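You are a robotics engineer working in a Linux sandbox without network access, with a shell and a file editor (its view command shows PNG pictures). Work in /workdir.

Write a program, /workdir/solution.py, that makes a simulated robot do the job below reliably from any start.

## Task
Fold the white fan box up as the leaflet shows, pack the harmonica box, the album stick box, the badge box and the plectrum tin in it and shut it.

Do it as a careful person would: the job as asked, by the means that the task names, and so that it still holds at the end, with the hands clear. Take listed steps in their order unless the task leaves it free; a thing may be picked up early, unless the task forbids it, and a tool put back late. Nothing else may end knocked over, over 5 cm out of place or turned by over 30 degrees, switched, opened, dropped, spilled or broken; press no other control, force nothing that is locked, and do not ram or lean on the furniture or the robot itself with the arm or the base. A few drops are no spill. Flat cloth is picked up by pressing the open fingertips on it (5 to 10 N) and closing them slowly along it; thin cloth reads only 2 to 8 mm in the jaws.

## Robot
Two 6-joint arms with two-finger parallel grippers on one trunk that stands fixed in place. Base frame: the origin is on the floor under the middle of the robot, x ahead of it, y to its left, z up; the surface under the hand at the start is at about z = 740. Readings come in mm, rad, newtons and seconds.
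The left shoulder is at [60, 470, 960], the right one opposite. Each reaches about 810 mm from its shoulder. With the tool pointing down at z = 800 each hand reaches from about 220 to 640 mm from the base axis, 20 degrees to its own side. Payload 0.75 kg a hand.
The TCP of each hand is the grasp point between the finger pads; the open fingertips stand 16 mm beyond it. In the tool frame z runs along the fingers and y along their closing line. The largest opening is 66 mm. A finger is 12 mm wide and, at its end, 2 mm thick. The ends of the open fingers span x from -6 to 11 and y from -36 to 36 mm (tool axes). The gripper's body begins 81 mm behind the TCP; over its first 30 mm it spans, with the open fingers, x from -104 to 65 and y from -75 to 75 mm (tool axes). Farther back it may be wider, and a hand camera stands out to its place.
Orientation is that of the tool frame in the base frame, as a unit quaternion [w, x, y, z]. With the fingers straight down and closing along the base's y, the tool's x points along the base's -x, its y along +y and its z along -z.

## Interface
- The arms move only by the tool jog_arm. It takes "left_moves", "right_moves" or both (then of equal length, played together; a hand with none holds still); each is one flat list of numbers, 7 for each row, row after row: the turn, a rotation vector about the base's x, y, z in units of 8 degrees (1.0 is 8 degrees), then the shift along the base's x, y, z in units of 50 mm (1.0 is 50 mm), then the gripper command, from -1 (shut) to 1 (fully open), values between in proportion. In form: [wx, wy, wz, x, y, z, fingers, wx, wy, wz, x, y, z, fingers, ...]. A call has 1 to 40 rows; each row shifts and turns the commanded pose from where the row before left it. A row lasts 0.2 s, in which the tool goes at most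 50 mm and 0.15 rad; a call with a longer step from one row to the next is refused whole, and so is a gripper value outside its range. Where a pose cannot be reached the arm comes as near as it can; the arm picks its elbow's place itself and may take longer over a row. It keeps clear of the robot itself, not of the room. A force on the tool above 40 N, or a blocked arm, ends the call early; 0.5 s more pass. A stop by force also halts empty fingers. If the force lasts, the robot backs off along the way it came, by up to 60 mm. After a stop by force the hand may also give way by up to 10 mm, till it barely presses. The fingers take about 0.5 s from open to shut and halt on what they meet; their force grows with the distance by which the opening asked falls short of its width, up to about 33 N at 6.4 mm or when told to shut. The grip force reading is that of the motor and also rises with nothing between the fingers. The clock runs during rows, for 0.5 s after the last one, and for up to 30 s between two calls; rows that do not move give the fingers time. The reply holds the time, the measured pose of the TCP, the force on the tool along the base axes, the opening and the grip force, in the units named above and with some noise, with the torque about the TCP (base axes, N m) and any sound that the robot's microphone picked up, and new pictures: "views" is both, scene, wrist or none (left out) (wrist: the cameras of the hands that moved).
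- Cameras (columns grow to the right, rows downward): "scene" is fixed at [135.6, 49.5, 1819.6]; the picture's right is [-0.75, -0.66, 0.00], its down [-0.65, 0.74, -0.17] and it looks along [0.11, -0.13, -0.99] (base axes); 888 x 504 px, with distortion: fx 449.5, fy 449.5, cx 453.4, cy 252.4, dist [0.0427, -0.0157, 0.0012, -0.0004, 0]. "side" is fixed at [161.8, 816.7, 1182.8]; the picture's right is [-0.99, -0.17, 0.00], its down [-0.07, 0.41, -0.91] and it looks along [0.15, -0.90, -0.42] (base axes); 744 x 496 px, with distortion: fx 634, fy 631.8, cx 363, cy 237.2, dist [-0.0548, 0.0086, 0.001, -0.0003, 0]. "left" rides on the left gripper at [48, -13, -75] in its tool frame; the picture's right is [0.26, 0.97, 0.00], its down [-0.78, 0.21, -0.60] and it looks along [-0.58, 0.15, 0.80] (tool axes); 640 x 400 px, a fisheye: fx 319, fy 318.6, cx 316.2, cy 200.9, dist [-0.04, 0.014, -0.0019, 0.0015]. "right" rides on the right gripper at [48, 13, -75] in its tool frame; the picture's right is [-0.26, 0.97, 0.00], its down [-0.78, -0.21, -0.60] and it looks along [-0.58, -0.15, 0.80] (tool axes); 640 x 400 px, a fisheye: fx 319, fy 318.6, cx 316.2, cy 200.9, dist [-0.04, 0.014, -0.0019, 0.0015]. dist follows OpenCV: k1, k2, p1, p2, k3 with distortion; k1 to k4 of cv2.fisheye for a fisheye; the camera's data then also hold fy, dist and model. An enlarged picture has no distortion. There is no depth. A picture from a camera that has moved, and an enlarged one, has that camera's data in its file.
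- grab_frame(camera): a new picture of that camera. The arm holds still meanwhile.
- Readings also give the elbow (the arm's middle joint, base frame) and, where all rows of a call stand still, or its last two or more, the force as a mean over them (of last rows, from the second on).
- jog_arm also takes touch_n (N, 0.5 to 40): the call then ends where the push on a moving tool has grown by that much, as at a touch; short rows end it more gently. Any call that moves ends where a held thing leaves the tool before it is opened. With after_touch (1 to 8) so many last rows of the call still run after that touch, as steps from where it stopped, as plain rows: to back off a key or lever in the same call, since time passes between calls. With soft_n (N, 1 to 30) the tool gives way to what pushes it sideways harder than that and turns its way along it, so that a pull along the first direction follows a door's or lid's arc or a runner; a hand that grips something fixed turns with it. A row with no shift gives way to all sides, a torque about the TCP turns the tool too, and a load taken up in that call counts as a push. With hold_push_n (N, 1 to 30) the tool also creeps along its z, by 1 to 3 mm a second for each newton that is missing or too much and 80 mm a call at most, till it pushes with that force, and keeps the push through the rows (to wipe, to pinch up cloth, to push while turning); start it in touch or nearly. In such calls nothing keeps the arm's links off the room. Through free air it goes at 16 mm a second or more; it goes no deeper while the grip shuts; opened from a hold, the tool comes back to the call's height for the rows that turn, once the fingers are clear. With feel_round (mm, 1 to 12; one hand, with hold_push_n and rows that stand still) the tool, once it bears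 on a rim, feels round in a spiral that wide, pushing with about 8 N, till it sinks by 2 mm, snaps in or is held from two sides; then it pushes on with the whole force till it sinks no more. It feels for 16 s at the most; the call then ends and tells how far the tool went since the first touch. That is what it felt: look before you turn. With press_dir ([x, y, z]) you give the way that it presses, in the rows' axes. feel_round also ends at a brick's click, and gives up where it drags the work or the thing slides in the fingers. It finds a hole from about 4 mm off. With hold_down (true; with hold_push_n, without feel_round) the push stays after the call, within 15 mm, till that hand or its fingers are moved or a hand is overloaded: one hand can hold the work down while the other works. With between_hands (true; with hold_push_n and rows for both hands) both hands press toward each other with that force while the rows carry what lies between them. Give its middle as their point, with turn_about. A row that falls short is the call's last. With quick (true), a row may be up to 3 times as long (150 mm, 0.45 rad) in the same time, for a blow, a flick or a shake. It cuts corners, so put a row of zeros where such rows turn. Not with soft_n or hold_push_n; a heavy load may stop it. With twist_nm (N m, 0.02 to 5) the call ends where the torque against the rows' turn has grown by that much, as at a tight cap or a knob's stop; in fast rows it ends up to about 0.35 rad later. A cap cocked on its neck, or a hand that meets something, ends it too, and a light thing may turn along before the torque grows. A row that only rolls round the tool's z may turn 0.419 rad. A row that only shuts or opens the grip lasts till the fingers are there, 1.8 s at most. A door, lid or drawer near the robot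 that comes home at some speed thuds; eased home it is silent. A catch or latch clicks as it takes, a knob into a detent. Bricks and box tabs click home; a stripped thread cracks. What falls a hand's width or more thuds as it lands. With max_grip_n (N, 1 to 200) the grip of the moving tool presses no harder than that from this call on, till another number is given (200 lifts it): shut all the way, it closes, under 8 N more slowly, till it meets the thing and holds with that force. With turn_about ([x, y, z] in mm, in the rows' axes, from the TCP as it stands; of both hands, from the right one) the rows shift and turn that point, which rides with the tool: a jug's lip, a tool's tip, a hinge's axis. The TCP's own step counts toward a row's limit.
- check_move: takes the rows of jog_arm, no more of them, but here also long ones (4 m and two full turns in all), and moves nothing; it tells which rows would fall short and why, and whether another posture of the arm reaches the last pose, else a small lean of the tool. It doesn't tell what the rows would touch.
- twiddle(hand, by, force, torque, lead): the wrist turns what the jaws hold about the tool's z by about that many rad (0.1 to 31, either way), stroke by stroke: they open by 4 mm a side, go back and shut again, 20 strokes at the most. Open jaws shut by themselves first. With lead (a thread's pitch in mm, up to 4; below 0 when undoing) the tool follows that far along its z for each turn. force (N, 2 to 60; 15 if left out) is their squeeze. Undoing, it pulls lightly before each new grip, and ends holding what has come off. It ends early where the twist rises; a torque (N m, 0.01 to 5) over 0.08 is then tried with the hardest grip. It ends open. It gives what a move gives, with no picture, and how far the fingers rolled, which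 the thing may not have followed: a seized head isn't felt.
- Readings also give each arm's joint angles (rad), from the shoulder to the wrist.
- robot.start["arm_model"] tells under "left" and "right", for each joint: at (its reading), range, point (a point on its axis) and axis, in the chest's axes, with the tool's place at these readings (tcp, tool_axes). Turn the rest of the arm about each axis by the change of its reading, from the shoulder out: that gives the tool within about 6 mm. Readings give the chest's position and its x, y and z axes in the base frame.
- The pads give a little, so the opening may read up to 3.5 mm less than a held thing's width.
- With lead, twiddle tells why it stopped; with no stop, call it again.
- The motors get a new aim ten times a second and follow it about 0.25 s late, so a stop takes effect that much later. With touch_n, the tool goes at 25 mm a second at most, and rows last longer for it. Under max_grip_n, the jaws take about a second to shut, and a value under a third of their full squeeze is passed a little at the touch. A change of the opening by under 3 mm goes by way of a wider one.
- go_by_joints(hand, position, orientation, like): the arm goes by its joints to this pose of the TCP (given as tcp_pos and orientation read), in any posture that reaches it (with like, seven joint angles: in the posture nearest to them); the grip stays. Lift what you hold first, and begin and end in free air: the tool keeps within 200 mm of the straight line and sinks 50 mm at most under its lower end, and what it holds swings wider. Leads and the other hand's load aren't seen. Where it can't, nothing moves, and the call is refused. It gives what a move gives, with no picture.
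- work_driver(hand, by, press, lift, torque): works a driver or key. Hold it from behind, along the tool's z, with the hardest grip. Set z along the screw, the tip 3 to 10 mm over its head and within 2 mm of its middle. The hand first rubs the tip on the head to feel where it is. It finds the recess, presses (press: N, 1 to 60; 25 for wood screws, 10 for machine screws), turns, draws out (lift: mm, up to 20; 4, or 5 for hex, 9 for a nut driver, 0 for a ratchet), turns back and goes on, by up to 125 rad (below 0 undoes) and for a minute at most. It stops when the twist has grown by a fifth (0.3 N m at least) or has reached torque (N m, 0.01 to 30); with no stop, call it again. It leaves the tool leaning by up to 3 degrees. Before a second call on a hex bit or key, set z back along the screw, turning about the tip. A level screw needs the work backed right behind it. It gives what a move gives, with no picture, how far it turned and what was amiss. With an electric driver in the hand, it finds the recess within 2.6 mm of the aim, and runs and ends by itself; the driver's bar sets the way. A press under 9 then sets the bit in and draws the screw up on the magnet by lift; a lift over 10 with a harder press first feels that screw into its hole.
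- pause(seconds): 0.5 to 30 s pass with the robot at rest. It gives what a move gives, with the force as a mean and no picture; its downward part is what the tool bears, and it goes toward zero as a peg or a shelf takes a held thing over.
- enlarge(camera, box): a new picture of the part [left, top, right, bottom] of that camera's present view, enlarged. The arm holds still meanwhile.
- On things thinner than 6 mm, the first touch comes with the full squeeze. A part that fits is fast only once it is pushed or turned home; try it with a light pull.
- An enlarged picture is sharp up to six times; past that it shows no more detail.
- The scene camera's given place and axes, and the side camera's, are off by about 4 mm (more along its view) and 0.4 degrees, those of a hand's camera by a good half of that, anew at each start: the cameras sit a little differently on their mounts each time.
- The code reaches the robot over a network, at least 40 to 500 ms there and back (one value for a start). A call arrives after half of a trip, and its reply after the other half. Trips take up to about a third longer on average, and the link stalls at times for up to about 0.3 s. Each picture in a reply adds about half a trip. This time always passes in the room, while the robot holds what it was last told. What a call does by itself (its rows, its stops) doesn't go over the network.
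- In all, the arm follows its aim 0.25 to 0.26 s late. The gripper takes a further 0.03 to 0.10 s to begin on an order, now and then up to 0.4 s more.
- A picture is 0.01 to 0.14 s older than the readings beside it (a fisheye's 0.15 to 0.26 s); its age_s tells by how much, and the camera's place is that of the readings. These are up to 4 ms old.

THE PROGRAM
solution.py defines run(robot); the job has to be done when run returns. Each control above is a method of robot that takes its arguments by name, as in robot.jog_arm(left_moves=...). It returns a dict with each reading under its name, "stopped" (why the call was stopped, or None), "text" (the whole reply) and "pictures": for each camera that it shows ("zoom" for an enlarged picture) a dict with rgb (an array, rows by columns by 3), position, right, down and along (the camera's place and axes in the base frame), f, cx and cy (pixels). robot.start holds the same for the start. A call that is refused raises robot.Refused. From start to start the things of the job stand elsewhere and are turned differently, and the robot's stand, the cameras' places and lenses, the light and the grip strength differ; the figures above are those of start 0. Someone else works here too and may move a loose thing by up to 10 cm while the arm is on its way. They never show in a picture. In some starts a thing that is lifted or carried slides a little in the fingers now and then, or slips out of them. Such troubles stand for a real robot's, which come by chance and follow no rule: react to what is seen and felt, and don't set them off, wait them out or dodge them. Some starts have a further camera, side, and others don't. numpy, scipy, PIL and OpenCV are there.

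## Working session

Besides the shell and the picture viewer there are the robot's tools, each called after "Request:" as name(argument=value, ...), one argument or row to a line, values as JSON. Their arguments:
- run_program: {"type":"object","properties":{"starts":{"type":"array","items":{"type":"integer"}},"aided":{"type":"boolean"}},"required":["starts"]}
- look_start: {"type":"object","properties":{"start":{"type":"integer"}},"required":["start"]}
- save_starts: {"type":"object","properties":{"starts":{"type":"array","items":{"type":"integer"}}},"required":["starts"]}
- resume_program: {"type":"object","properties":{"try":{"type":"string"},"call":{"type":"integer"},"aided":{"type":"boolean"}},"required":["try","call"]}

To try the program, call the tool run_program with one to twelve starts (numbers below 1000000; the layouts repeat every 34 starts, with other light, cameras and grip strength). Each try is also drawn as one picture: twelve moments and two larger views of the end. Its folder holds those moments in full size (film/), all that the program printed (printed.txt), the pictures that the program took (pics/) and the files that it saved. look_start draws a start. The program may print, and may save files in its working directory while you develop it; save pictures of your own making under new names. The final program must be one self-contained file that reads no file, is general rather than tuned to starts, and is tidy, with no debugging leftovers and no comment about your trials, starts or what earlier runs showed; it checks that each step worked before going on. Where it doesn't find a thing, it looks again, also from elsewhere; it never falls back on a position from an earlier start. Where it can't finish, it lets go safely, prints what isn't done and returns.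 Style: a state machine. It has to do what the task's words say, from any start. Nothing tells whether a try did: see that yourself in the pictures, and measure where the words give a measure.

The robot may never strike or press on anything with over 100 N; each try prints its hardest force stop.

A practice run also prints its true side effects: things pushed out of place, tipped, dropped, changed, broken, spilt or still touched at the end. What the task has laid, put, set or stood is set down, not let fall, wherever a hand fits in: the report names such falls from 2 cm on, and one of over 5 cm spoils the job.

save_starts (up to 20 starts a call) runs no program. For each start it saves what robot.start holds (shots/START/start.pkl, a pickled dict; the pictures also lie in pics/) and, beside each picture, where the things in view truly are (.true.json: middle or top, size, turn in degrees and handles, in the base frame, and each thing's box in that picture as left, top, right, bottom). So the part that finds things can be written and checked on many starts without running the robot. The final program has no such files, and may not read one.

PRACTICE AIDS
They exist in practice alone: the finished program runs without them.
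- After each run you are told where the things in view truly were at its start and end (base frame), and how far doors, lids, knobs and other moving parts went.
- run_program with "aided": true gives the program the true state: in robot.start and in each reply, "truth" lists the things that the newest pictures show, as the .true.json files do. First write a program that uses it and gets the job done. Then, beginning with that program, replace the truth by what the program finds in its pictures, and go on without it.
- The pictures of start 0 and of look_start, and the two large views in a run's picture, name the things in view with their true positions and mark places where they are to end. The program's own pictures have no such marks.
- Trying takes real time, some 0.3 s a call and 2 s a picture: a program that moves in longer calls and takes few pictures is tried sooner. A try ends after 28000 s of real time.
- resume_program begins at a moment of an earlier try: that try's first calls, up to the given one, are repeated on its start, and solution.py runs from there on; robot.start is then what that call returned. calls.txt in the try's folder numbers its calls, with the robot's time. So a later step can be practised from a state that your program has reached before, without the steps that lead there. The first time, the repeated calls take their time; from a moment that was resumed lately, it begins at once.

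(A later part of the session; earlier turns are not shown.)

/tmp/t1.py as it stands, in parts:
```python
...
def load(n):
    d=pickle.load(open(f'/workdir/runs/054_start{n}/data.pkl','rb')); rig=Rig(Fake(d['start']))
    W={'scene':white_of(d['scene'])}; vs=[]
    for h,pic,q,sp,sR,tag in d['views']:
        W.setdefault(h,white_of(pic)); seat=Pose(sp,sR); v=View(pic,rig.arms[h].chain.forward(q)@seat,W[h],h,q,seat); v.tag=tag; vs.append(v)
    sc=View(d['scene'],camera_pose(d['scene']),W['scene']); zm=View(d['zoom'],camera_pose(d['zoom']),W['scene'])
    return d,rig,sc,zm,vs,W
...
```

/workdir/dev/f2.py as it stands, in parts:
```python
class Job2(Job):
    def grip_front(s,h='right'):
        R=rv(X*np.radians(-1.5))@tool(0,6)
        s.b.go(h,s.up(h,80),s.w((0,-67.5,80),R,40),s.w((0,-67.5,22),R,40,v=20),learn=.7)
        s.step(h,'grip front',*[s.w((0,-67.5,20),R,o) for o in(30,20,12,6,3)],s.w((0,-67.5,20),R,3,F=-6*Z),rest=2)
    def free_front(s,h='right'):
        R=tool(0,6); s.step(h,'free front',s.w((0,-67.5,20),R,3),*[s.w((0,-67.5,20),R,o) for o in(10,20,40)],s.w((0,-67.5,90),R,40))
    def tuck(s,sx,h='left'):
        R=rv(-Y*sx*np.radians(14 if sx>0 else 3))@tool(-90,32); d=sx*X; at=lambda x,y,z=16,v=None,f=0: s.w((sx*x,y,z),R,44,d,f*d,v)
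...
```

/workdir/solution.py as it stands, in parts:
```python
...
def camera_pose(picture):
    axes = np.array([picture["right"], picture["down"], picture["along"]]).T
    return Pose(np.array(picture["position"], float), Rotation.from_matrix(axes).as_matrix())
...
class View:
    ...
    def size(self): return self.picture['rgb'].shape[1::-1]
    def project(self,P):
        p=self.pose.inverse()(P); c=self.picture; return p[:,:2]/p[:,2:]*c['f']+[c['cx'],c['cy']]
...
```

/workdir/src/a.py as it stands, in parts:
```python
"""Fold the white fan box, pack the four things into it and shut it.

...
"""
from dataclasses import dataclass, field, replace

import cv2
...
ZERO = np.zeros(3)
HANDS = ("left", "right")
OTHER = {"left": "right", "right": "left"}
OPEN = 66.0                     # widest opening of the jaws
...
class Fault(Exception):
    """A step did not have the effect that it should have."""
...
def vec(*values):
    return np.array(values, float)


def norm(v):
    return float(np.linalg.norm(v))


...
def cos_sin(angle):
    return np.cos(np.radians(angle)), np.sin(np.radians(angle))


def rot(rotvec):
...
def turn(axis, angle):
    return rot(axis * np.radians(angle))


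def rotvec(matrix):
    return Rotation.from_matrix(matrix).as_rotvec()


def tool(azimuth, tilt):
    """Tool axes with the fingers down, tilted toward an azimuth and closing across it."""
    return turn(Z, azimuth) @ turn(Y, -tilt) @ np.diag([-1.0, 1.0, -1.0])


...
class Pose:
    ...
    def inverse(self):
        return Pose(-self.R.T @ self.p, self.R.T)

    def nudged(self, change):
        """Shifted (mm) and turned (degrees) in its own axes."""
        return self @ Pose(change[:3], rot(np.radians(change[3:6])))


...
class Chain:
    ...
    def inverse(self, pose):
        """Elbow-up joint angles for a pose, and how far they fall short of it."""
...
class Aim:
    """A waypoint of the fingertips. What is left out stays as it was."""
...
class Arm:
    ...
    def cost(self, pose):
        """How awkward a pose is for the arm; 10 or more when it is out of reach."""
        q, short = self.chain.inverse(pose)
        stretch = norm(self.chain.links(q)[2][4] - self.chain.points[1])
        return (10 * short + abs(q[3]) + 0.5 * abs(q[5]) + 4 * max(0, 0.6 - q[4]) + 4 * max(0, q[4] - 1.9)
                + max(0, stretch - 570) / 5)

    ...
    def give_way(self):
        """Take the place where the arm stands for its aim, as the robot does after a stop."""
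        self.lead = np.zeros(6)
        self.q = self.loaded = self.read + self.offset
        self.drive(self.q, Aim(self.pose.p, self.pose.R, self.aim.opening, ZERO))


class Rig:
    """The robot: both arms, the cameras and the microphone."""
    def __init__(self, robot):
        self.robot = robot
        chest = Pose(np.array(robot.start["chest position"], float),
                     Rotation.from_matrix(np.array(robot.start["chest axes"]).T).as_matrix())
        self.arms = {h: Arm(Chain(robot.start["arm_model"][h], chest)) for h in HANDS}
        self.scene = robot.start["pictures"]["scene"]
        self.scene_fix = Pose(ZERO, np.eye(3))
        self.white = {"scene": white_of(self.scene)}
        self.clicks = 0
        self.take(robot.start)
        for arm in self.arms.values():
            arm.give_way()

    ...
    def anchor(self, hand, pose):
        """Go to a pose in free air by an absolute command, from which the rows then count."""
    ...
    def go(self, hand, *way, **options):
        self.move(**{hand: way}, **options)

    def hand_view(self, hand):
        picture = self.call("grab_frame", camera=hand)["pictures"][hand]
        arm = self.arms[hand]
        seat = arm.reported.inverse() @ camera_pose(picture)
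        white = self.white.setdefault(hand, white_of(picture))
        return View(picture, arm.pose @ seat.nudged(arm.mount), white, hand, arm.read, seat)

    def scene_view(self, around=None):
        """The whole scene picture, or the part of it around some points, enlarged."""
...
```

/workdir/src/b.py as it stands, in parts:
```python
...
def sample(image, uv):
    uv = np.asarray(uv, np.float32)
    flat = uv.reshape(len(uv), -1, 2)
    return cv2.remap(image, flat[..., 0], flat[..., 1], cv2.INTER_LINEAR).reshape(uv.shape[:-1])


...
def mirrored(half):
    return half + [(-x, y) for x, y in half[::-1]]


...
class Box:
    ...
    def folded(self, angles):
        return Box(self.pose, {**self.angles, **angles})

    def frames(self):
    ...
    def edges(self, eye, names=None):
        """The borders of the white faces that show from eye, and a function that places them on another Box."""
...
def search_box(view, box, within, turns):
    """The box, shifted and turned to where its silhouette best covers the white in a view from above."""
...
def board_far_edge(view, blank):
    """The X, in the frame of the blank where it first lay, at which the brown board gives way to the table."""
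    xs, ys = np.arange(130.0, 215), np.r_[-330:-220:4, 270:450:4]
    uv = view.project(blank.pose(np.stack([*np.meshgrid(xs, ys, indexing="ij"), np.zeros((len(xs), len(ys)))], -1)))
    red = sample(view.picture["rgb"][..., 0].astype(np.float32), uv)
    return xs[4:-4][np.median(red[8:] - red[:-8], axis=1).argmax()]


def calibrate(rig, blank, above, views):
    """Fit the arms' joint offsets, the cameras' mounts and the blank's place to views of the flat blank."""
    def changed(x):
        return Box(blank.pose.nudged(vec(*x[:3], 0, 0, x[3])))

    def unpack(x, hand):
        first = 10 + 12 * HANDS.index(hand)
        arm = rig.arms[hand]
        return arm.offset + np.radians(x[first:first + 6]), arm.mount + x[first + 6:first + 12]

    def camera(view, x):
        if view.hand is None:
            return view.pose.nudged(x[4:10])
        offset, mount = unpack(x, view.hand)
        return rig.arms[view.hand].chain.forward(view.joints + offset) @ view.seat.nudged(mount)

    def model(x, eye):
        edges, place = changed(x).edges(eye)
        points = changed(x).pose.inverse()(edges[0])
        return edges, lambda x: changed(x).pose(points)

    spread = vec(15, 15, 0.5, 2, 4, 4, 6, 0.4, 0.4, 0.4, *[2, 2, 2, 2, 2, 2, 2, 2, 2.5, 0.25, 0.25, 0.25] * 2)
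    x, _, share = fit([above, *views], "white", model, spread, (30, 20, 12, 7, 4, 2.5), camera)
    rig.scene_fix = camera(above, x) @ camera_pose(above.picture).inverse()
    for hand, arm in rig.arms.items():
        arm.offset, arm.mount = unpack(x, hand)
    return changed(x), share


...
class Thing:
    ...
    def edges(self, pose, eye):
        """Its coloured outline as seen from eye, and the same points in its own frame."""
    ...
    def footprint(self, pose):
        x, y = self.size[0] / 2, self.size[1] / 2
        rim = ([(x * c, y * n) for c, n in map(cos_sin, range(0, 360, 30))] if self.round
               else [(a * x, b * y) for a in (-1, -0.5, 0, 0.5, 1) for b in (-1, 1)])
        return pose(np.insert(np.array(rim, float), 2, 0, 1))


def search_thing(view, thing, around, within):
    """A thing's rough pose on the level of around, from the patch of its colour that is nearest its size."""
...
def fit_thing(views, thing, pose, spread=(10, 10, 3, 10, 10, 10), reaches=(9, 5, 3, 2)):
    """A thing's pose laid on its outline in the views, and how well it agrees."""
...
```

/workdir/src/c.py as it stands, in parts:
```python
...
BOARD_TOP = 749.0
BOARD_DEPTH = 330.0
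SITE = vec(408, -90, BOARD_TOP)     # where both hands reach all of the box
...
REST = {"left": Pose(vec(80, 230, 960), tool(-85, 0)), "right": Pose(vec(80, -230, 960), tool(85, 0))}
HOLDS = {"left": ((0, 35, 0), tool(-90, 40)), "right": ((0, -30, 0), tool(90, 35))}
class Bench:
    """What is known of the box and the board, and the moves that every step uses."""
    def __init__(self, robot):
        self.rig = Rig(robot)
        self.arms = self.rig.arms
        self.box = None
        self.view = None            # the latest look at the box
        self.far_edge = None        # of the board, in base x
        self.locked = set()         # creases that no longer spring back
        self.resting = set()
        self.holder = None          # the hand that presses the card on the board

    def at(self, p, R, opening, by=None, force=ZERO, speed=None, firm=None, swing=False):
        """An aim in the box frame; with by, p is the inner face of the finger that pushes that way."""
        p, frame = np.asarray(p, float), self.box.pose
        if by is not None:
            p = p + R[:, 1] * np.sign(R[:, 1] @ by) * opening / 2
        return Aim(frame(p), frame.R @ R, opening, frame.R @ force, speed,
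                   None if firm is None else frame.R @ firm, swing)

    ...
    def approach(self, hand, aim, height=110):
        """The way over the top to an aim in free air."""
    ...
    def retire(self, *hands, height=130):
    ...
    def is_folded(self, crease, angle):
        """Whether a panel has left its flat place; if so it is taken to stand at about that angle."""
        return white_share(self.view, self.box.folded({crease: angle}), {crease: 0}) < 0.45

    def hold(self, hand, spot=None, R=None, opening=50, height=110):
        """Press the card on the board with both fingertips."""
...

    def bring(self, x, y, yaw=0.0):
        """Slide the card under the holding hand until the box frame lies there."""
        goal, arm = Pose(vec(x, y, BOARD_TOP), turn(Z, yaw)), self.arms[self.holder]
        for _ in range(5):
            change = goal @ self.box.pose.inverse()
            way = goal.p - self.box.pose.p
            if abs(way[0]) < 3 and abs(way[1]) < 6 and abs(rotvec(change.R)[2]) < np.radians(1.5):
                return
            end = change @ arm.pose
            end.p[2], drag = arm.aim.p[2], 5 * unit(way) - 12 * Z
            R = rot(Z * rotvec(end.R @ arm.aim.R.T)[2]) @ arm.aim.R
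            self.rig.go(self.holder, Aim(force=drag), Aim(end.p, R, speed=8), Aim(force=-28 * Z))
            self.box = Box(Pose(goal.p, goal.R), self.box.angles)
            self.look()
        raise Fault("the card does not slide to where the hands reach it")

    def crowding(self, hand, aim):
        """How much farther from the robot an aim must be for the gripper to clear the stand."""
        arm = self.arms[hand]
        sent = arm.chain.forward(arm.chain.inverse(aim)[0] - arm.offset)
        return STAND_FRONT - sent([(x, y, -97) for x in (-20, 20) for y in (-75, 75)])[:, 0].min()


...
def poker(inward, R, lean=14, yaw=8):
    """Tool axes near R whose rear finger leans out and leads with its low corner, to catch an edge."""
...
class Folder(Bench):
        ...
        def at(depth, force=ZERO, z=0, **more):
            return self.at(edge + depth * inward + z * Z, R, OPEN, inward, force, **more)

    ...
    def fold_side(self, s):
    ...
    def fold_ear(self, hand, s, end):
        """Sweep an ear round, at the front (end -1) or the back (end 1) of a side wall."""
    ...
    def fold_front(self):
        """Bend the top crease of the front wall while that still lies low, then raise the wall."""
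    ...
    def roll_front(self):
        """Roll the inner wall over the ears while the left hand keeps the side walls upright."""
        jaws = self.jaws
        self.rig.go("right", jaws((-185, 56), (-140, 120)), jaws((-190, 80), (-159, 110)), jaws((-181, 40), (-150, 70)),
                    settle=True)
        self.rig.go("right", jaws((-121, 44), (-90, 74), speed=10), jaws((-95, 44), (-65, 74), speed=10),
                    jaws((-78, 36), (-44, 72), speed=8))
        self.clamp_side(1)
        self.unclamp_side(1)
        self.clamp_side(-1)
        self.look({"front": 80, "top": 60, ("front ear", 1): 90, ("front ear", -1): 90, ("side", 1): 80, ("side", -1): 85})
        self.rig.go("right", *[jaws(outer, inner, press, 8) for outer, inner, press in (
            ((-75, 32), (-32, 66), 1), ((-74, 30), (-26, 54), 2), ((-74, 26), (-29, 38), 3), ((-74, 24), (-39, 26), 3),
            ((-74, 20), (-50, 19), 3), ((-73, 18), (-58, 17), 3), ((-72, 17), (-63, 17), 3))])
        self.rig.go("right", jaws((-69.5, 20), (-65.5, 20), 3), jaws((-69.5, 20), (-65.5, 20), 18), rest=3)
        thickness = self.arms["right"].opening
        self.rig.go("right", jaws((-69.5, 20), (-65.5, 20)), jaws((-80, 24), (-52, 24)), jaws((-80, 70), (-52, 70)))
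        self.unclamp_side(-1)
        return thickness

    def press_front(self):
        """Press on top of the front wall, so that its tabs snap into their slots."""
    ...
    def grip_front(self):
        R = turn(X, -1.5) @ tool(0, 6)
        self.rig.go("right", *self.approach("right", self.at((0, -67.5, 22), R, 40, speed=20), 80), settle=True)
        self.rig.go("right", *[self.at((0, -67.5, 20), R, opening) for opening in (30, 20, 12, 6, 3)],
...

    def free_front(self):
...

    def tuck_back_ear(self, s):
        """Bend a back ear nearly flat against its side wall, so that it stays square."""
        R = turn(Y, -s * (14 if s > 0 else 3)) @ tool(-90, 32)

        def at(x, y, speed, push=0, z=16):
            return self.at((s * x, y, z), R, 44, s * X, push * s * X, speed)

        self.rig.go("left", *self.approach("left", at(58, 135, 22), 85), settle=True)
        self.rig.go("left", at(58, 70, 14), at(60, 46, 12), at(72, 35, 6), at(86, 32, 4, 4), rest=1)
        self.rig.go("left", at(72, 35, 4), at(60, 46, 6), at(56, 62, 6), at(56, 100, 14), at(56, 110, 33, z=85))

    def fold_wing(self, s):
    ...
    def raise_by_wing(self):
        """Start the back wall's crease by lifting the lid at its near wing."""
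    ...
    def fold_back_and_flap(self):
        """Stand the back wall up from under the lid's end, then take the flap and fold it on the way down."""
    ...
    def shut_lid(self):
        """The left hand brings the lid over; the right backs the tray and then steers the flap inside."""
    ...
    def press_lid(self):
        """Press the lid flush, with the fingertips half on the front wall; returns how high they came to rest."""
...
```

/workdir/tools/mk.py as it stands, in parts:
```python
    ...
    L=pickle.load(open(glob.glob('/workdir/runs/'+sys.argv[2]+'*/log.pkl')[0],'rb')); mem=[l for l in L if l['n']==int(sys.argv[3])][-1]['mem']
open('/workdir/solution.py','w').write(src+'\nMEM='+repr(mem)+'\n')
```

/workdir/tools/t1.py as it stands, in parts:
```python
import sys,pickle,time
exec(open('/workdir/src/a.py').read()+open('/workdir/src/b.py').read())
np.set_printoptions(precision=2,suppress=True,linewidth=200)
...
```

```bash
cd /workdir; cat > src/d.py <<'E'


# ---------------------------------------------------------------- picking and placing

@dataclass
class Berth:
    """Which hand lays a thing where in the box, and how that hand is tilted about its closing line."""
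    hand: str
    spot: tuple
    azimuth: float
    tilt: float


BERTHS = {HARMONICA: Berth("left", (4, 44), 0, 25), ALBUM: Berth("right", (-3, -17), 90, 0),
          BADGES: Berth("right", (-51, -10), 0, 0), TIN: Berth("left", (51, -16), -48, 35)}
TABLE_TOP = 740.0


def gripper_balls(opening):
    """The gripper as balls (x, y, z from the fingertips, radius)."""
    fingers = [(x * (4 + back / 9), s * (opening / 2 + 1 + back / 4), -back, 1.5 + back / 4)
               for back in (2, 9, 18, 30, 48, 72) for x in (-1, 1) for s in (-1, 1)]
    return np.array(fingers + [(48, 0, -85, 22), (0, 55, -112, 25), (0, -55, -112, 25), (0, 0, -112, 30), (-80, 0, -145, 35)])


class Packer(Folder):
    """Finds the four things, picks them up and sets them down."""

    def __init__(self, robot):
        super().__init__(robot)
        self.lying = {}             # thing: its pose when last seen
        self.board = None           # the middle of the board's far edge
        self.carrying = None        # (hand, thing, the fingertips' pose in the thing's frame)

    def find(self, thing):
        """Look for a thing from above, with its hand out of the way; failing that with both hands out of it."""
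        middle = self.board(vec(-BOARD_DEPTH / 2, 0, 0))
        for hands in ([BERTHS[thing].hand], HANDS):
            self.retire(*hands)
            pose = search_thing(self.rig.scene_view(), thing, middle, (280, 580))
            if pose is not None:
                view = self.rig.scene_view(pose.p + 90 * np.array([X, -X, Y, -Y]))
                pose, count, _ = fit_thing([view], thing, search_thing(view, thing, pose.p - Z * thing.size[2] / 2, (80, 80))
                                           or pose, (10, 10, 1, 2, 2, 10))
                if count >= 15:
                    self.lying[thing] = pose
                    return pose
        raise Fault(f"the {thing.name} is not to be seen")

    def sight(self, thing, views, near):
        """A thing's pose from close views, or None. It may lie aslant over the board's edge."""
        rough = search_thing(views[-1], thing, near.p - Z * thing.size[2] / 2, (130, 130))
        if rough is None:
            return None
        level = fit_thing(views, thing, rough, (10, 10, 6, 0.3, 0.3, 10))
        slanted = max((fit_thing(views, thing, rough.nudged(vec(0, 0, 0, *lean, 0)), (10, 10, 4, 10, 10, 10))
                       for lean in ((0, 0), (20, 0), (-20, 0), (0, 15), (0, -15))), key=lambda f: f[1])
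        pose, count, share = slanted if slanted[0].R[2, 2] < np.cos(np.radians(7)) and slanted[1] >= level[1] else level
        return pose if count >= 20 * len(views) and share > 0.65 else None

    def obstacles(self, apart_from):
        """Points on the card and the other things that a hand has to keep off."""
        points = [frame(PANELS[name].points) for name, frame in self.box.frames().items()]
        points += [other.footprint(pose) + Z * z * other.size[2] for other, pose in self.lying.items()
                   if other is not apart_from for z in (0, 0.5)]
        leaflet = [(10 + 0.55 * (z + 9), y, z) for z in range(0, 260, 20) for y in range(-290, 200, 20)]
        points = np.vstack([*points, self.board(leaflet)])
        return points[points[:, 2] > BOARD_TOP + 6]

    def trouble(self, hand, pose, opening, obstacles):
        """How awkward, close to obstacles or close to the robot's stand a pose of the hand is."""
        balls = gripper_balls(opening)
        near = obstacles[np.linalg.norm(obstacles - pose.p, axis=1) < 230]
        gap = (np.linalg.norm(pose(balls[:, :3])[:, None] - near, axis=2) - balls[:, 3:]).min(initial=50)
        stand = max(0, self.crowding(hand, pose) + 4) if pose.p[0] < 300 else 0
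        return self.arms[hand].cost(pose) + max(0, 9 - gap) / 3 + max(0, 1 - gap) + stand

    def choose_grip(self, thing, pose):
        """The best way to take a thing: its pose, turned to suit, the fingertips' pose in that frame, the opening."""
        berth, (length, width, height) = BERTHS[thing], thing.size
        obstacles, options = self.obstacles(thing), []
        for spin in range(0, 360, 20 if thing.round else 90 if length == width else 180):
            turned = pose.nudged(vec(0, 0, 0, 0, 0, spin))
            for tilt in (berth.tilt, berth.tilt + 12, berth.tilt - 12):
                for shift in (0, -12, 12) if length > width else (0,):
                    grip = Pose(vec(shift + 7 * np.tan(np.radians(tilt)), 0, 6 + 5.5 * abs(cos_sin(tilt)[1]) - height / 2),
                                tool(0, tilt))
                    for spare in (22, 12):
                        opening = min(OPEN, width + spare)
                        options.append((self.trouble(berth.hand, turned @ grip, opening, obstacles) + abs(shift) / 8
                                        + abs(tilt - berth.tilt) / 4 + (22 - spare) / 10, turned, grip, opening))
        return min(options, key=lambda option: option[0])[1:]

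    def pick(self, thing):
        """Look at a thing from two sides with the hand's camera, take it and lift it."""
        hand, width = BERTHS[thing].hand, thing.size[1]
        arm, pose = self.arms[hand], self.find(thing)
        for _ in range(3):
            pose, grip, opening = self.choose_grip(thing, pose)
            over = pose @ grip
            aside = 55 * over.R[:, 1] * np.sign(over.R[:, 1] @ (arm.chain.points[1] - over.p))
            self.rig.go(hand, *self.approach(hand, Aim(over.p + aside + 105 * Z, over.R, OPEN), 135), rest=1, settle=True)
            views = [self.rig.hand_view(hand)]
            self.rig.go(hand, Aim(over.p + 80 * Z, speed=25), rest=1, settle=True)
            views.append(self.rig.hand_view(hand))
            seen = self.sight(thing, views, pose)
            if seen is not None and norm(seen.p - pose.p) < 30:
                break
            pose = seen or self.sight(thing, views[1:], pose) or self.find(thing)
        else:
            raise Fault(f"the {thing.name} does not stay where it was seen")
        self.lying[thing] = seen
        pose, grip, opening = self.choose_grip(thing, seen)
        over = pose @ grip
        self.rig.go(hand, Aim(over.p + 65 * Z, over.R, opening, swing=True), Aim(over(-28 * Z), speed=20), rest=1, settle=True)
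        self.rig.go(hand, Aim(over.p, speed=8))
        if norm(arm.error) > 7:
            raise Fault(f"the fingers do not get round the {thing.name}")
        self.rig.go(hand, *[Aim(opening=width + d) for d in (8, 3, -3, -9)], rest=2)
        if abs(arm.opening - width + 1.5) > 3.5:
            self.rig.go(hand, Aim(opening=opening), rest=1)
            raise Fault(f"the {thing.name} is not squarely between the fingers")
        self.carrying = hand, thing, pose.inverse() @ arm.pose
        del self.lying[thing]
        self.rig.go(hand, Aim(over(-15 * Z), speed=10))

    def check_load(self):
        """See how the carried thing lies in the fingers now."""
        hand, thing, grip = self.carrying
        arm = self.arms[hand]
        if arm.opening < thing.size[1] - 6:
            raise Fault(f"the {thing.name} has slipped out")
        pose, count, share = fit_thing([self.rig.hand_view(hand)], thing, arm.pose @ grip.inverse(),
                                       (8, 1, 5, 2, 15, 2), (14, 8, 4, 2, 1.5))
        if count >= 20 and share > 0.6:
            self.carrying = hand, thing, pose.inverse() @ arm.pose

    def hand_pose_for(self, place):
        """The pose that sets the carried thing level at place, or as nearly level as the arm allows."""
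        hand, thing, grip = self.carrying
        usual = tool(0, BERTHS[thing].tilt)
        for share in (1, 0.6, 0.3, 0):
            R = rot(share * rotvec(grip.R @ usual.T)) @ usual
            slant = R @ grip.R.T
            rise = abs(slant[2]) @ thing.size / 2 - thing.size[2] / 2
            pose = place @ Pose(slant @ grip.p + rise * Z, R)
            if self.arms[hand].cost(pose) < 10:
                break
        return pose

    def put(self, place, sink=0.0):
        """Carry the thing to a pose and set it down; the surface may be lower than that by sink."""
        hand, thing, _ = self.carrying
        arm, width = self.arms[hand], thing.size[1]
        pose = self.hand_pose_for(place)
        self.rig.go(hand, *self.approach(hand, Aim(pose.p + 58 * Z, pose.R, speed=20), 125), rest=1, settle=True)
        self.check_load()
        pose = self.hand_pose_for(place)
        self.rig.go(hand, Aim(pose.p + 55 * Z, pose.R, speed=10), Aim(pose.p + 14 * Z, speed=14), settle=True)
        self.rig.go(hand, Aim(pose.p - (1.5 + sink) * Z, speed=5), rest=1)
        if arm.pose.p[2] - pose.p[2] > 8:
            raise Fault(f"the {thing.name} does not come down where it should")
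        self.let_go()
        self.lying[thing] = place

    def let_go(self):
        hand, thing, _ = self.carrying
        arm, width = self.arms[hand], thing.size[1]
        p = vec(*arm.aim.p[:2], arm.pose.p[2])
        self.carrying = None
        self.rig.go(hand, Aim(p, opening=width - 2), Aim(opening=width + 3), Aim(opening=width + 7), Aim(),
                    Aim(p + 25 * Z, speed=8), Aim(p + 75 * Z, speed=20), rest=1)

    def room_round_card(self, stands):
        """A function that gives points' distance from all that the card and the fingers sweep at these stands."""
        step, corner = 3.0, self.board(vec(-BOARD_DEPTH / 2, 0, 0))[:2] - (400, 700)
        free = np.ones((270, 470), np.uint8)
        shapes = [panel.outline for panel in PANELS.values()] + [mirrored([(165, 180), (165, 235)])]
        tongues = [mirrored([(30, -215), (30, -170)]), mirrored([(35, 290), (35, 360)])]
        poses = [self.box.pose, *stands]
        sweeps = [(shape, a, b) for shape in shapes for a, b in zip(poses, poses[1:])]
        for shape, a, b in sweeps + [(shape, stands[-1], stands[-1]) for shape in tongues]:
            points = np.vstack([pose(np.insert(np.array(shape, float), 2, 0, 1))[:, :2] for pose in (a, b)])
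            cv2.fillConvexPoly(free, cv2.convexHull(((points - corner)[:, ::-1] / step).round().astype(np.int32)), 0)
        distance = cv2.distanceTransform(free, cv2.DIST_L2, 5) * step
        return lambda points: float(sample(distance, (points[:, :2] - corner)[:, ::-1] / step).min())

    def choose_parking(self, thing, room):
        """A free, flat place for the carried thing, on the board if there is one, else on the table beside it."""
        hand, _, grip = self.carrying
        side = 1 if hand == "left" else -1
        others = [other.footprint(pose)[:, :2] for other, pose in self.lying.items()]
        options = []
        for x, y, azimuth in product(range(-305, -20, 10), range(170, 520, 10), range(0, 360, 45)):
            on_board = Pose(vec(x, side * y, thing.size[2] / 2), turn(Z, azimuth))
            rim = thing.footprint(on_board)
            inside = min(400 - abs(rim[:, 1]).max(), -rim[:, 0].max(), BOARD_DEPTH + rim[:, 0].min())
            beside = min(abs(rim[:, 1]).min() - 405, -90 - rim[:, 0].max(), BOARD_DEPTH - 15 + rim[:, 0].min())
            if max(inside, beside) > 4:
                rim = self.board(rim)
                gap = min((np.linalg.norm(rim[:, None, :2] - other, axis=2).min() for other in others), default=99)
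                if min(room(rim) - 8, gap - 18) > 0:
                    options.append((3 * (inside <= 4) + max(0, 35 - room(rim)) / 10 + max(0, 40 - gap) / 10
                                    + max(0, 12 - max(inside, beside)) / 8
                                    + norm(rim.mean(0) - self.arms[hand].pose.p) / 200, self.board @ on_board))
        obstacles = self.obstacles(thing)
        options = [(cost + self.trouble(hand, place @ grip, thing.size[1] + 16, obstacles), place)
                   for cost, place in sorted(options, key=lambda option: option[0])[:400]]
        cost, place = min(options, key=lambda option: option[0], default=(np.inf, None))
        if cost > 25:
            raise Fault(f"there is no room to lay the {thing.name} aside")
        return place

    def is_packed(self, thing, pose):
        """Whether a thing lies low inside the walls."""
        rim = self.box.pose.inverse()(thing.footprint(pose))
        return abs(rim[:, 0]).max() < 90 and -65 < rim[:, 1].min() and rim[:, 1].max() < 69 and rim[:, 2].max() < 24


# ---------------------------------------------------------------- the job

CALIBRATION_POSES = {
    "left": [((-10, 170, 140), tool(0, 0)), ((-20, 90, 100), turn(X, -30) @ tool(0, 5)), ((0, 60, 110), tool(-45, 25)),
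             ((30, 70, 90), tool(-90, 30)), ((-80, 150, 100), tool(-115, 15)), ((20, 220, 110), tool(-90, -10)),
             ((0, 190, 140), tool(-150, 5))],
    "right": [((-20, -90, 130), tool(0, 0)), ((-50, -130, 100), turn(X, 20) @ tool(-20, 10)), ((30, -130, 110), tool(60, 0)),
              ((60, -60, 90), tool(90, 22)), ((-80, -70, 100), tool(115, 15)), ((-20, -130, 110), tool(90, -15)),
              ((0, -60, 140), tool(150, 5))]}
SIDES = (1, -1)
TRAY = {"front": 90, "top": 90, "inner": 90, **{(name, s): 90 for name in ("side", "front ear") for s in SIDES}}


class Job(Packer):
    """The state machine. Each state does one step, checks it and names the next."""
    TRIES = 4

    def __init__(self, robot):
        super().__init__(robot)
        self.stands = {}            # where the box frame is to lie for each step
        self.packed = []
        self.tucked = set()

    def run(self, state="survey"):
        faults = Counter()
        while state:
            try:
                state = getattr(self, state)()
            except Fault as fault:
                faults[state] += 1
                print(f"{state}: {fault}")
                if not self.recover() or faults[state] >= self.TRIES + 4 * (state == "pack"):
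                    print(f"Not done: stopped at the step '{state}', with {len(self.packed)} of {len(THINGS)} things packed.")
                    return
        print("The box is folded, packed and shut.")

    def recover(self):
        """Set down what is carried, let go of the card and bring both hands to rest."""
        for _ in range(3):
            try:
                if self.carrying:
                    hand, thing, _ = self.carrying
                    if self.arms[hand].opening < thing.size[1] - 6:
                        self.carrying = None
                    else:
                        self.put_back()
                for hand, arm in self.arms.items():
                    if hand not in self.resting:
                        arm.give_way()
                        self.rig.go(hand, Aim(opening=min(OPEN, max(arm.aim.opening, arm.opening + 14))), Aim(),
                                    Aim(arm.pose(-25 * Z), speed=10))
                self.resting = set()
                self.retire(*HANDS, height=170)
                return True
            except Fault as fault:
                print(f"while letting go: {fault}")
        return False

    def put_back(self):
        _, thing, _ = self.carrying
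        self.put(self.choose_parking(thing, self.room_round_card([self.box.pose])), sink=9)

    def keep_hold(self, hand, stand, **how):
        """Have this hand, and it alone, on the card, and the card at a stand."""
        self.retire(OTHER[hand])
        if self.holder != hand:
            self.retire(hand)
            self.look()
            self.hold(hand, **how)
            self.look()
        self.bring(self.stands[stand])

    def confirm(self, angles):
        """Look whether these panels are folded; those that are not count as flat again."""
        self.look(angles)
        flat = [name for name, angle in angles.items() if not self.is_folded(name, angle)]
        self.box = self.box.folded(dict.fromkeys(flat, 0))
        if flat:
            raise Fault(f"still flat: {flat}")

    def still_flat(self, name, order=SIDES):
        return [s for s in order if not self.box.angles.get((name, s))]

    def survey(self):
        for hand in HANDS:
            self.rig.anchor(hand, REST[hand])
            self.resting.add(hand)
        self.box = search_box(self.rig.scene_view(), Box(Pose(SITE + 30 * X, np.eye(3))), 260, range(-30, 31, 3))
        self.look()
        return "calibrate"

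    def calibrate(self):
        """The arms' readings are some degrees off; the flat blank, seen from many sides, tells by how much."""
        views = []
        for hand in HANDS:
            self.resting.discard(hand)
            for p, R in CALIBRATION_POSES[hand]:
                self.rig.go(hand, Aim(SITE + p, R, OPEN, swing=True, speed=40), rest=2)
                views.append(self.rig.hand_view(hand))
            self.retire(hand, height=160)
        before = self.box.pose.p
        self.look()
        if norm(self.box.pose.p - before) > 2:
            raise Fault("the blank was moved meanwhile")
        box, share = calibrate(self.rig, self.box, self.view, views)
        if share < 0.55:
            raise Fault("the views of the blank do not agree")
        self.box = box
        for hand in HANDS:
            self.rig.anchor(hand, REST[hand])
        self.board = box.pose @ Pose(vec(board_far_edge(self.rig.scene_view(), box), 59, 0), np.eye(3))
        return "plan"

    def plan(self):
        """Choose where the card is to lie for each fold: a fingertip needs board beside the edge that it lifts."""
        far, (x, y, _) = self.board.p[0], self.box.pose.p
        x, y = np.clip(x, SITE[0] - 10, SITE[0]), np.clip(y, SITE[1] - 8, SITE[1] + 10)

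        def stand(x):
            # the far wing has to stay short of the leaflet behind the board
            return Pose(vec(x, y, BOARD_TOP), turn(Z, np.clip((x + 120 - far) / 3.6, 0, 7)))

        def near_stand(hand, edge, R, stand):
            aim = self.at(vec(*edge, 0) - 10 * X, poker(X, R), OPEN, X)
            aim = self.box.pose.inverse() @ Pose(aim.p, aim.R)
            least = x + 5 + self.crowding(hand, stand(x) @ aim)
            return stand(max(least, x - 10, far - BOARD_DEPTH + 15 - edge[0]))

        self.stands = {
            ("side", 1): stand(min(x, far - 163)),
            ("side", -1): near_stand("right", (-139.4, -42), tool(90, 17), stand),
            "ears": stand(min(x, max(far - 120, x - 12))),
            ("wing", 1): stand(min(x, far - 152)),
            ("wing", -1): near_stand("left", (-127, 205), tool(-90, 17), lambda x: Pose(vec(x, y, BOARD_TOP), np.eye(3))),
            "tray": Pose(vec(x - 5, y + 5, BOARD_TOP), np.eye(3))}
        return "clear"

    def in_turn(self, name):
        """The two sides, the one whose stand is nearer first."""
        return sorted(SIDES, key=lambda s: norm(self.stands[name, s].p - self.box.pose.p))

    def clear(self):
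        """Lay aside the things that are in the way of the card or of the fingers that fold it."""
        self.look()
        stands = [self.stands[name, s] for name in ("side", "wing") for s in self.in_turn("side")]
        room = self.room_round_card(stands + [self.stands["tray"]])
        for thing in THINGS:
            if thing not in self.lying:
                self.find(thing)
        for thing in THINGS:
            if room(thing.footprint(self.lying[thing])) < 5:
                self.pick(thing)
                self.put(self.choose_parking(thing, room), sink=9)
                if room(thing.footprint(self.find(thing))) < 3:
                    raise Fault(f"the {thing.name} is still in the way")
        return "sides"

    def sides(self):
        order = self.still_flat("side", self.in_turn("side"))
        if order and self.arms["left"].cost(self.box.pose @ Pose(vec(*HOLDS["left"][0]), HOLDS["left"][1])) > 8:
            self.keep_hold("right", ("side", order[0]))
        for s in order:
            self.keep_hold("left", ("side", s))
            self.fold_side(s)
            self.retire("right")
            self.confirm({("side", s): 68})
        return "front_ears"

    def front_ears(self):
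        return self.ears("front ear", "right", -1, "back_ears")

    def back_ears(self):
        return self.ears("back ear", "left", 1, "front")

    def ears(self, name, hand, end, then):
        self.keep_hold(OTHER[hand], "ears")
        for s in self.still_flat(name):
            self.fold_ear(hand, s, end)
        self.retire(hand)
        self.confirm({(name, s): 62 for s in SIDES})
        return then

    def front(self):
        self.keep_hold("left", "ears", spot=(0, 35, 0), R=tool(-90, 42), opening=30)
        self.fold_front()
        self.retire("right")
        self.confirm({"front": 36})
        self.box = self.box.folded({"top": 38})
        return "roll"

    def roll(self):
        self.keep_hold("left", "ears", spot=(0, 35, 0), R=tool(-90, 42), opening=30)
        self.rig.clicks = 0
        thickness = self.roll_front()
        if not 5 < thickness < 11.5:
            self.box = self.box.folded({"front": 45, "top": 45, "inner": 20, **{("side", s): 72 for s in SIDES}})
            raise Fault("the inner wall is not down against the front wall")
        self.box = self.box.folded(TRAY)
        self.locked = set(TRAY)
        return "lock"

    def lock(self):
        self.retire(*HANDS)
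        self.look()
        if self.rig.clicks < 2:
            self.press_front()
        if self.rig.clicks < 2:
            self.grip_front()
            self.free_front()
            raise Fault("the tabs have not clicked into their slots")
        return "tuck"

    def tuck(self):
        self.retire("left")
        self.look()
        self.grip_front()
        self.look()
        for s in SIDES:
            if s not in self.tucked:
                self.tuck_back_ear(s)
                self.tucked.add(s)
                self.box = self.box.folded({("back ear", s): 90})
        self.free_front()
        return "wings"

    def wings(self):
        on_lid = dict(spot=(0, 140, 0), R=tool(90, 40), height=130)
        for s in self.still_flat("wing", self.in_turn("wing")):
            self.keep_hold("right", ("wing", s), **on_lid)
            self.fold_wing(s)
            self.retire("left")
            self.confirm({("wing", s): 92})
        self.keep_hold("right", "tray", **on_lid)
        return "back"

    def back(self):
        self.retire(*HANDS)
        self.look()
        self.grip_front()
        self.look()
        if not self.box.angles.get("back"):
            self.raise_by_wing()
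            self.box = self.box.folded({"back": 12})
        self.fold_back_and_flap()
        self.free_front()
        self.retire(*HANDS)
        self.look({"back": 15, "flap": 50})
        return "pack"

    def pack(self):
        for thing in THINGS:
            if thing not in self.packed:
                berth = BERTHS[thing]
                self.retire(*HANDS)
                self.look()
                self.pick(thing)
                place = self.box.pose @ Pose(vec(*berth.spot, CARD + thing.size[2] / 2), turn(Z, berth.azimuth))
                self.put(place)
                seen = self.sight(thing, [self.rig.hand_view(berth.hand)], place) or self.find(thing)
                self.lying[thing] = seen
                if not self.is_packed(thing, seen):
                    raise Fault(f"the {thing.name} does not lie in the box")
                self.packed.append(thing)
        return "shut"

    def shut(self):
        self.retire(*HANDS)
        self.look()
        self.shut_lid()
        self.retire(*HANDS)
        shut = {"back": 90, "lid": 90, "flap": 90}
        self.look(shut)
        self.press_lid()
        self.retire(*HANDS)
        self.look()
        return None


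def run(robot):
    Job(robot).run()
E
python3 - <<'E'
s=open('/workdir/src/a.py').read()
s=s.replace("from dataclasses import dataclass, field, replace\n","from collections import Counter\nfrom dataclasses import dataclass, field, replace\nfrom itertools import product\n")
open('/workdir/src/a.py','w').write(s)
s=open('/workdir/src/c.py').read()
s=s.replace('''    def bring(self, x, y, yaw=0.0):
        """Slide the card under the holding hand until the box frame lies there."""
        goal, arm = Pose(vec(x, y, BOARD_TOP), turn(Z, yaw)), self.arms[self.holder]
''','''    def bring(self, goal):
        """Slide the card under the holding hand until the box frame lies at goal."""
        arm = self.arms[self.holder]
''')
s=s.replace("            way = goal.p - self.box.pose.p\n","            way = (goal.p - self.box.pose.p) * [1, 1, 0]\n")
s=s.replace("self.box = Box(Pose(goal.p, goal.R), self.box.angles)","self.box = Box(Pose(self.box.pose.p + way, goal.R), self.box.angles)")
s=s.replace("        self.far_edge = None        # of the board, in base x\n","")
open('/workdir/src/c.py','w').write(s)
E
cat > src/dev.py <<'E'


# ======== development only
import pickle, sys, base64, time, os, copyreg
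np.set_printoptions(precision=1, suppress=True, linewidth=200)
LOG = open('log.txt', 'w')
def log(*a): print(*a, file=LOG, flush=True)
def short(k): return ''.join(w[0] for w in k.replace('white fan box ', '').split())
def mine(k): return k if isinstance(k, str) else ''.join(w[0] for w in k[0].split()) + '+-'[k[1] < 0]
class Spy:
    def __init__(s, robot, n=0):
        s.r = robot; s.n = n; s.start = robot.start; s.Refused = robot.Refused; s.truth = {}; s.t = 0
    def __getattr__(s, name):
        def f(**kw):
            try: r = getattr(s.r, name)(**kw)
            except s.Refused as e: log('REFUSED', name, e); raise
            s.n += 1; s.t = r.get('time_s', s.t)
            if r.get('truth') and r.get('pictures'): s.truth = {t['name']: t for t in r['truth']}; s.all.update(s.truth)
            if r['stopped'] or 'out of reach' in r['text']: log('  STOP', r['stopped'], [l for l in r['text'].splitlines() if 'reach' in l])
            for l in r['text'].splitlines():
                if 'heard' in l: log('  ', l)
            return r
        return f
    all = {}
    def state(s):
        b = s.truth.get('white fan box')
        return (f"{b['centre']} {b['yaw']} t{b.get('tilt')} " if b else '') + ' '.join(f"{short(k)}={t['now']:.0f}" for k, t in s.truth.items() if abs(t.get('now', 0)) >= 1)
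def caller(skip=('go', 'move', 'dev_move', '<listcomp>')):
    f = sys._getframe(2)
    while f.f_code.co_name in skip: f = f.f_back
    return f.f_code.co_name, f.f_lineno
_move = Rig.move
def dev_move(self, rest=0, settle=False, **ways):
    name, line = caller()
    parts = [ways]
    if name in SPLIT and len(ways) == 1 and not settle:
        (h, w), = ways.items(); k = SPLIT[name]; parts = [{h: w[i:i + k]} for i in range(0, len(w), k)]
    for i, part in enumerate(parts):
        try: _move(self, rest if i == len(parts) - 1 else 0, settle, **part)
        finally:
            for h in part:
                a = self.arms[h]; B = JOB.box.pose if JOB.box else Pose(ZERO, np.eye(3))
                log(f'[{self.robot.n}] {self.robot.t:.0f}s {name}:{line} {h[0]}', B.inverse()(a.pose.p), 'err', a.error @ B.R, 'F', a.force, 'w', a.opening)
        if name in SPLIT or name in TRACE:
            self.robot.grab_frame(camera='scene'); log('      true', self.robot.state())
            if name in SHOTS: shot(self, SHOTS[name])
def shot(rig, spec):
    cam, p, r = spec; c = SIDE if cam == 'side' else rig.scene
    if c is None: return
    uv = View(c, camera_pose(c), None).project(JOB.box.pose(vec(*p)) + r * np.vstack([np.eye(3), -np.eye(3)])); box = np.clip([uv.min(0), uv.max(0)], 0, c['rgb'].shape[1::-1]).astype(int)
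    if (box[1] - box[0]).min() > 16: rig.robot.enlarge(camera=cam, box=box.ravel().tolist())
Rig.move = dev_move
_fit_box = fit_box; FITS = []
def fit_box(*a, **k):
    r = _fit_box(*a, **k); FITS.append(f'{r[1]}/{r[2]:.2f}'); return r
_look = Bench.look
def look(self, expected=None):
    FITS.clear(); t = time.process_time()
    try: _look(self, expected)
    finally:
        b = self.box; log(f'[{self.rig.robot.n}] look', b.pose.p[:2], f'{np.degrees(rotvec(b.pose.R)[2]):.1f}', ' '.join(f'{mine(k)}={v:.0f}' for k, v in b.angles.items() if v and k not in self.locked), *FITS, f'cpu {time.process_time() - t:.1f}'); log('      true', self.rig.robot.state())
        if self.view is not None and DRAW:
            im = self.view.picture['rgb'].copy()
            for u in self.view.project(b.edges(self.view.pose.p)[0][0]): cv2.circle(im, tuple(np.round(u * 16).astype(int).tolist()), 14, (255, 0, 0), -1, cv2.LINE_AA, 4)
            cv2.imwrite(f'look{self.rig.robot.n:04d}.jpg', im[:, :, ::-1])
Bench.look = look
_ws = white_share
def white_share(view, box, angles):
    r = _ws(view, box, angles); log('   white share', angles, round(float(r), 2)); return r
def said(cls, name):
    old = getattr(cls, name)
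    def f(self, thing, *a, **k):
        r = old(self, thing, *a, **k); t = self.rig.robot.all.get(thing.name, {})
        log(f'   {name} {thing.name}', *(('None',) if r is None else (r.p, f'yaw {np.degrees(np.arctan2(r.R[1, 0], r.R[0, 0])):.0f} tilt', np.degrees(r.R[:2, 2]))), '| true', t.get('centre'), t.get('yaw'), t.get('tilt')); return r
    setattr(cls, name, f)
said(Packer, 'find'); said(Packer, 'sight'); said(Packer, 'choose_parking')
_cl = Packer.check_load
def check_load(self):
    g = self.carrying[2]; _cl(self); d = self.carrying[2] @ g.inverse(); log('   load', d.p, np.degrees(rotvec(d.R)))
Packer.check_load = check_load
class Stop(Exception): pass
class P(pickle.Pickler):
    def persistent_id(s, o):
        if isinstance(o, Spy): return 'robot'
        if isinstance(o, View): return 'none'
        if isinstance(o, Thing): return o.name
        if isinstance(o, np.ndarray) and o.size > 100000: return 'img %d %d' % o.shape[:2]
        if isinstance(o, type) and globals().get(o.__name__) is o and o.__name__ in ('Pose', 'Aim', 'Arm', 'Chain', 'Rig', 'Box', 'Job'): return 'cls ' + o.__name__
class U(pickle.Unpickler):
    def persistent_load(s, k):
        if k.startswith('img'): return np.zeros((*map(int, k.split()[1:]), 3), np.uint8)
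        if k.startswith('cls'): return globals()[k[4:]]
        return {'robot': s.spy, 'none': None, **{t.name: t for t in THINGS}}[k]
def staged(name):
    old = getattr(Job, name)
    def f(self):
        n = self.rig.robot.n
        with open(f'state_{n:04d}_{name}.pkl', 'wb') as o: P(o).dump((name, n, self, SIDE))
        log(f'=== {name} [{n}] {self.rig.robot.t:.0f}s')
        if name == UNTIL: raise Stop
        try: return old(self)
        except Fault as e:
            log('FAULT', e); self.nf = getattr(self, 'nf', 0) + 1
            if self.nf > MAXF: print('fault', name, e); self.rig.robot.grab_frame(camera='scene'); log('      true', self.rig.robot.state()); raise Stop
            raise
    setattr(Job, name, f)
for _n in STATES: staged(_n)
def run(robot):
    global JOB, SIDE
    import io, zlib
    spy = Spy(robot)
    if RESUME:
        u = U(io.BytesIO(zlib.decompress(base64.b64decode(RESUME)))); u.spy = spy; state, spy.n, JOB, SIDE = u.load(); JOB.nf = 0
        for k, v in Job.__new__(Job).__dict__.items(): JOB.__dict__.setdefault(k, v)
    else: JOB = Job(spy); state = 'survey'; SIDE = robot.start['pictures'].get('side')
    try: JOB.run(state)
    except Stop: pass
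    log('END', spy.n, spy.t, spy.state())
E
cat > tools/build.py <<'E'
"""build.py final | build.py dev [key=value ...] [resume=run_start/call]"""
import sys,glob,zlib,base64,re
src=''.join(open(f'/workdir/src/{f}.py').read() for f in 'abcd')
if sys.argv[1]=='dev':
    o=dict(SPLIT='{}',TRACE='()',SHOTS='{}',DRAW='True',UNTIL='None',MAXF='99',RESUME='None')
    for a in sys.argv[2:]:
        k,v=a.split('=',1)
        if k=='resume':
            run,n=v.split('/'); f=glob.glob(f'/workdir/runs/{run}/state_{int(n):04d}_*.pkl')[0]; o['RESUME']=repr(base64.b64encode(zlib.compress(open(f,'rb').read())))
        else: o[k]=repr(v) if k=='UNTIL' else v
    states=sorted(set(re.findall(r'(?:return|-?1,) "([a-z_]+)"\)?\n',src[src.index('class Job'):]))|{'survey'})
    src+='\n'+''.join(f'{k}={v}\n' for k,v in o.items())+f'STATES={states}\n'+open('/workdir/src/dev.py').read(); print(states)
open('/workdir/solution.py','w').write(src); compile(src,'s','exec')
E
python3 tools/build.py dev UNTIL=roll MAXF=2; python3 -m pyflakes solution.py 2>/dev/null | head
```

```text
['back', 'back_ears', 'calibrate', 'clear', 'front', 'front_ears', 'lock', 'pack', 'plan', 'roll', 'shut', 'sides', 'survey', 'tuck', 'wings']
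```

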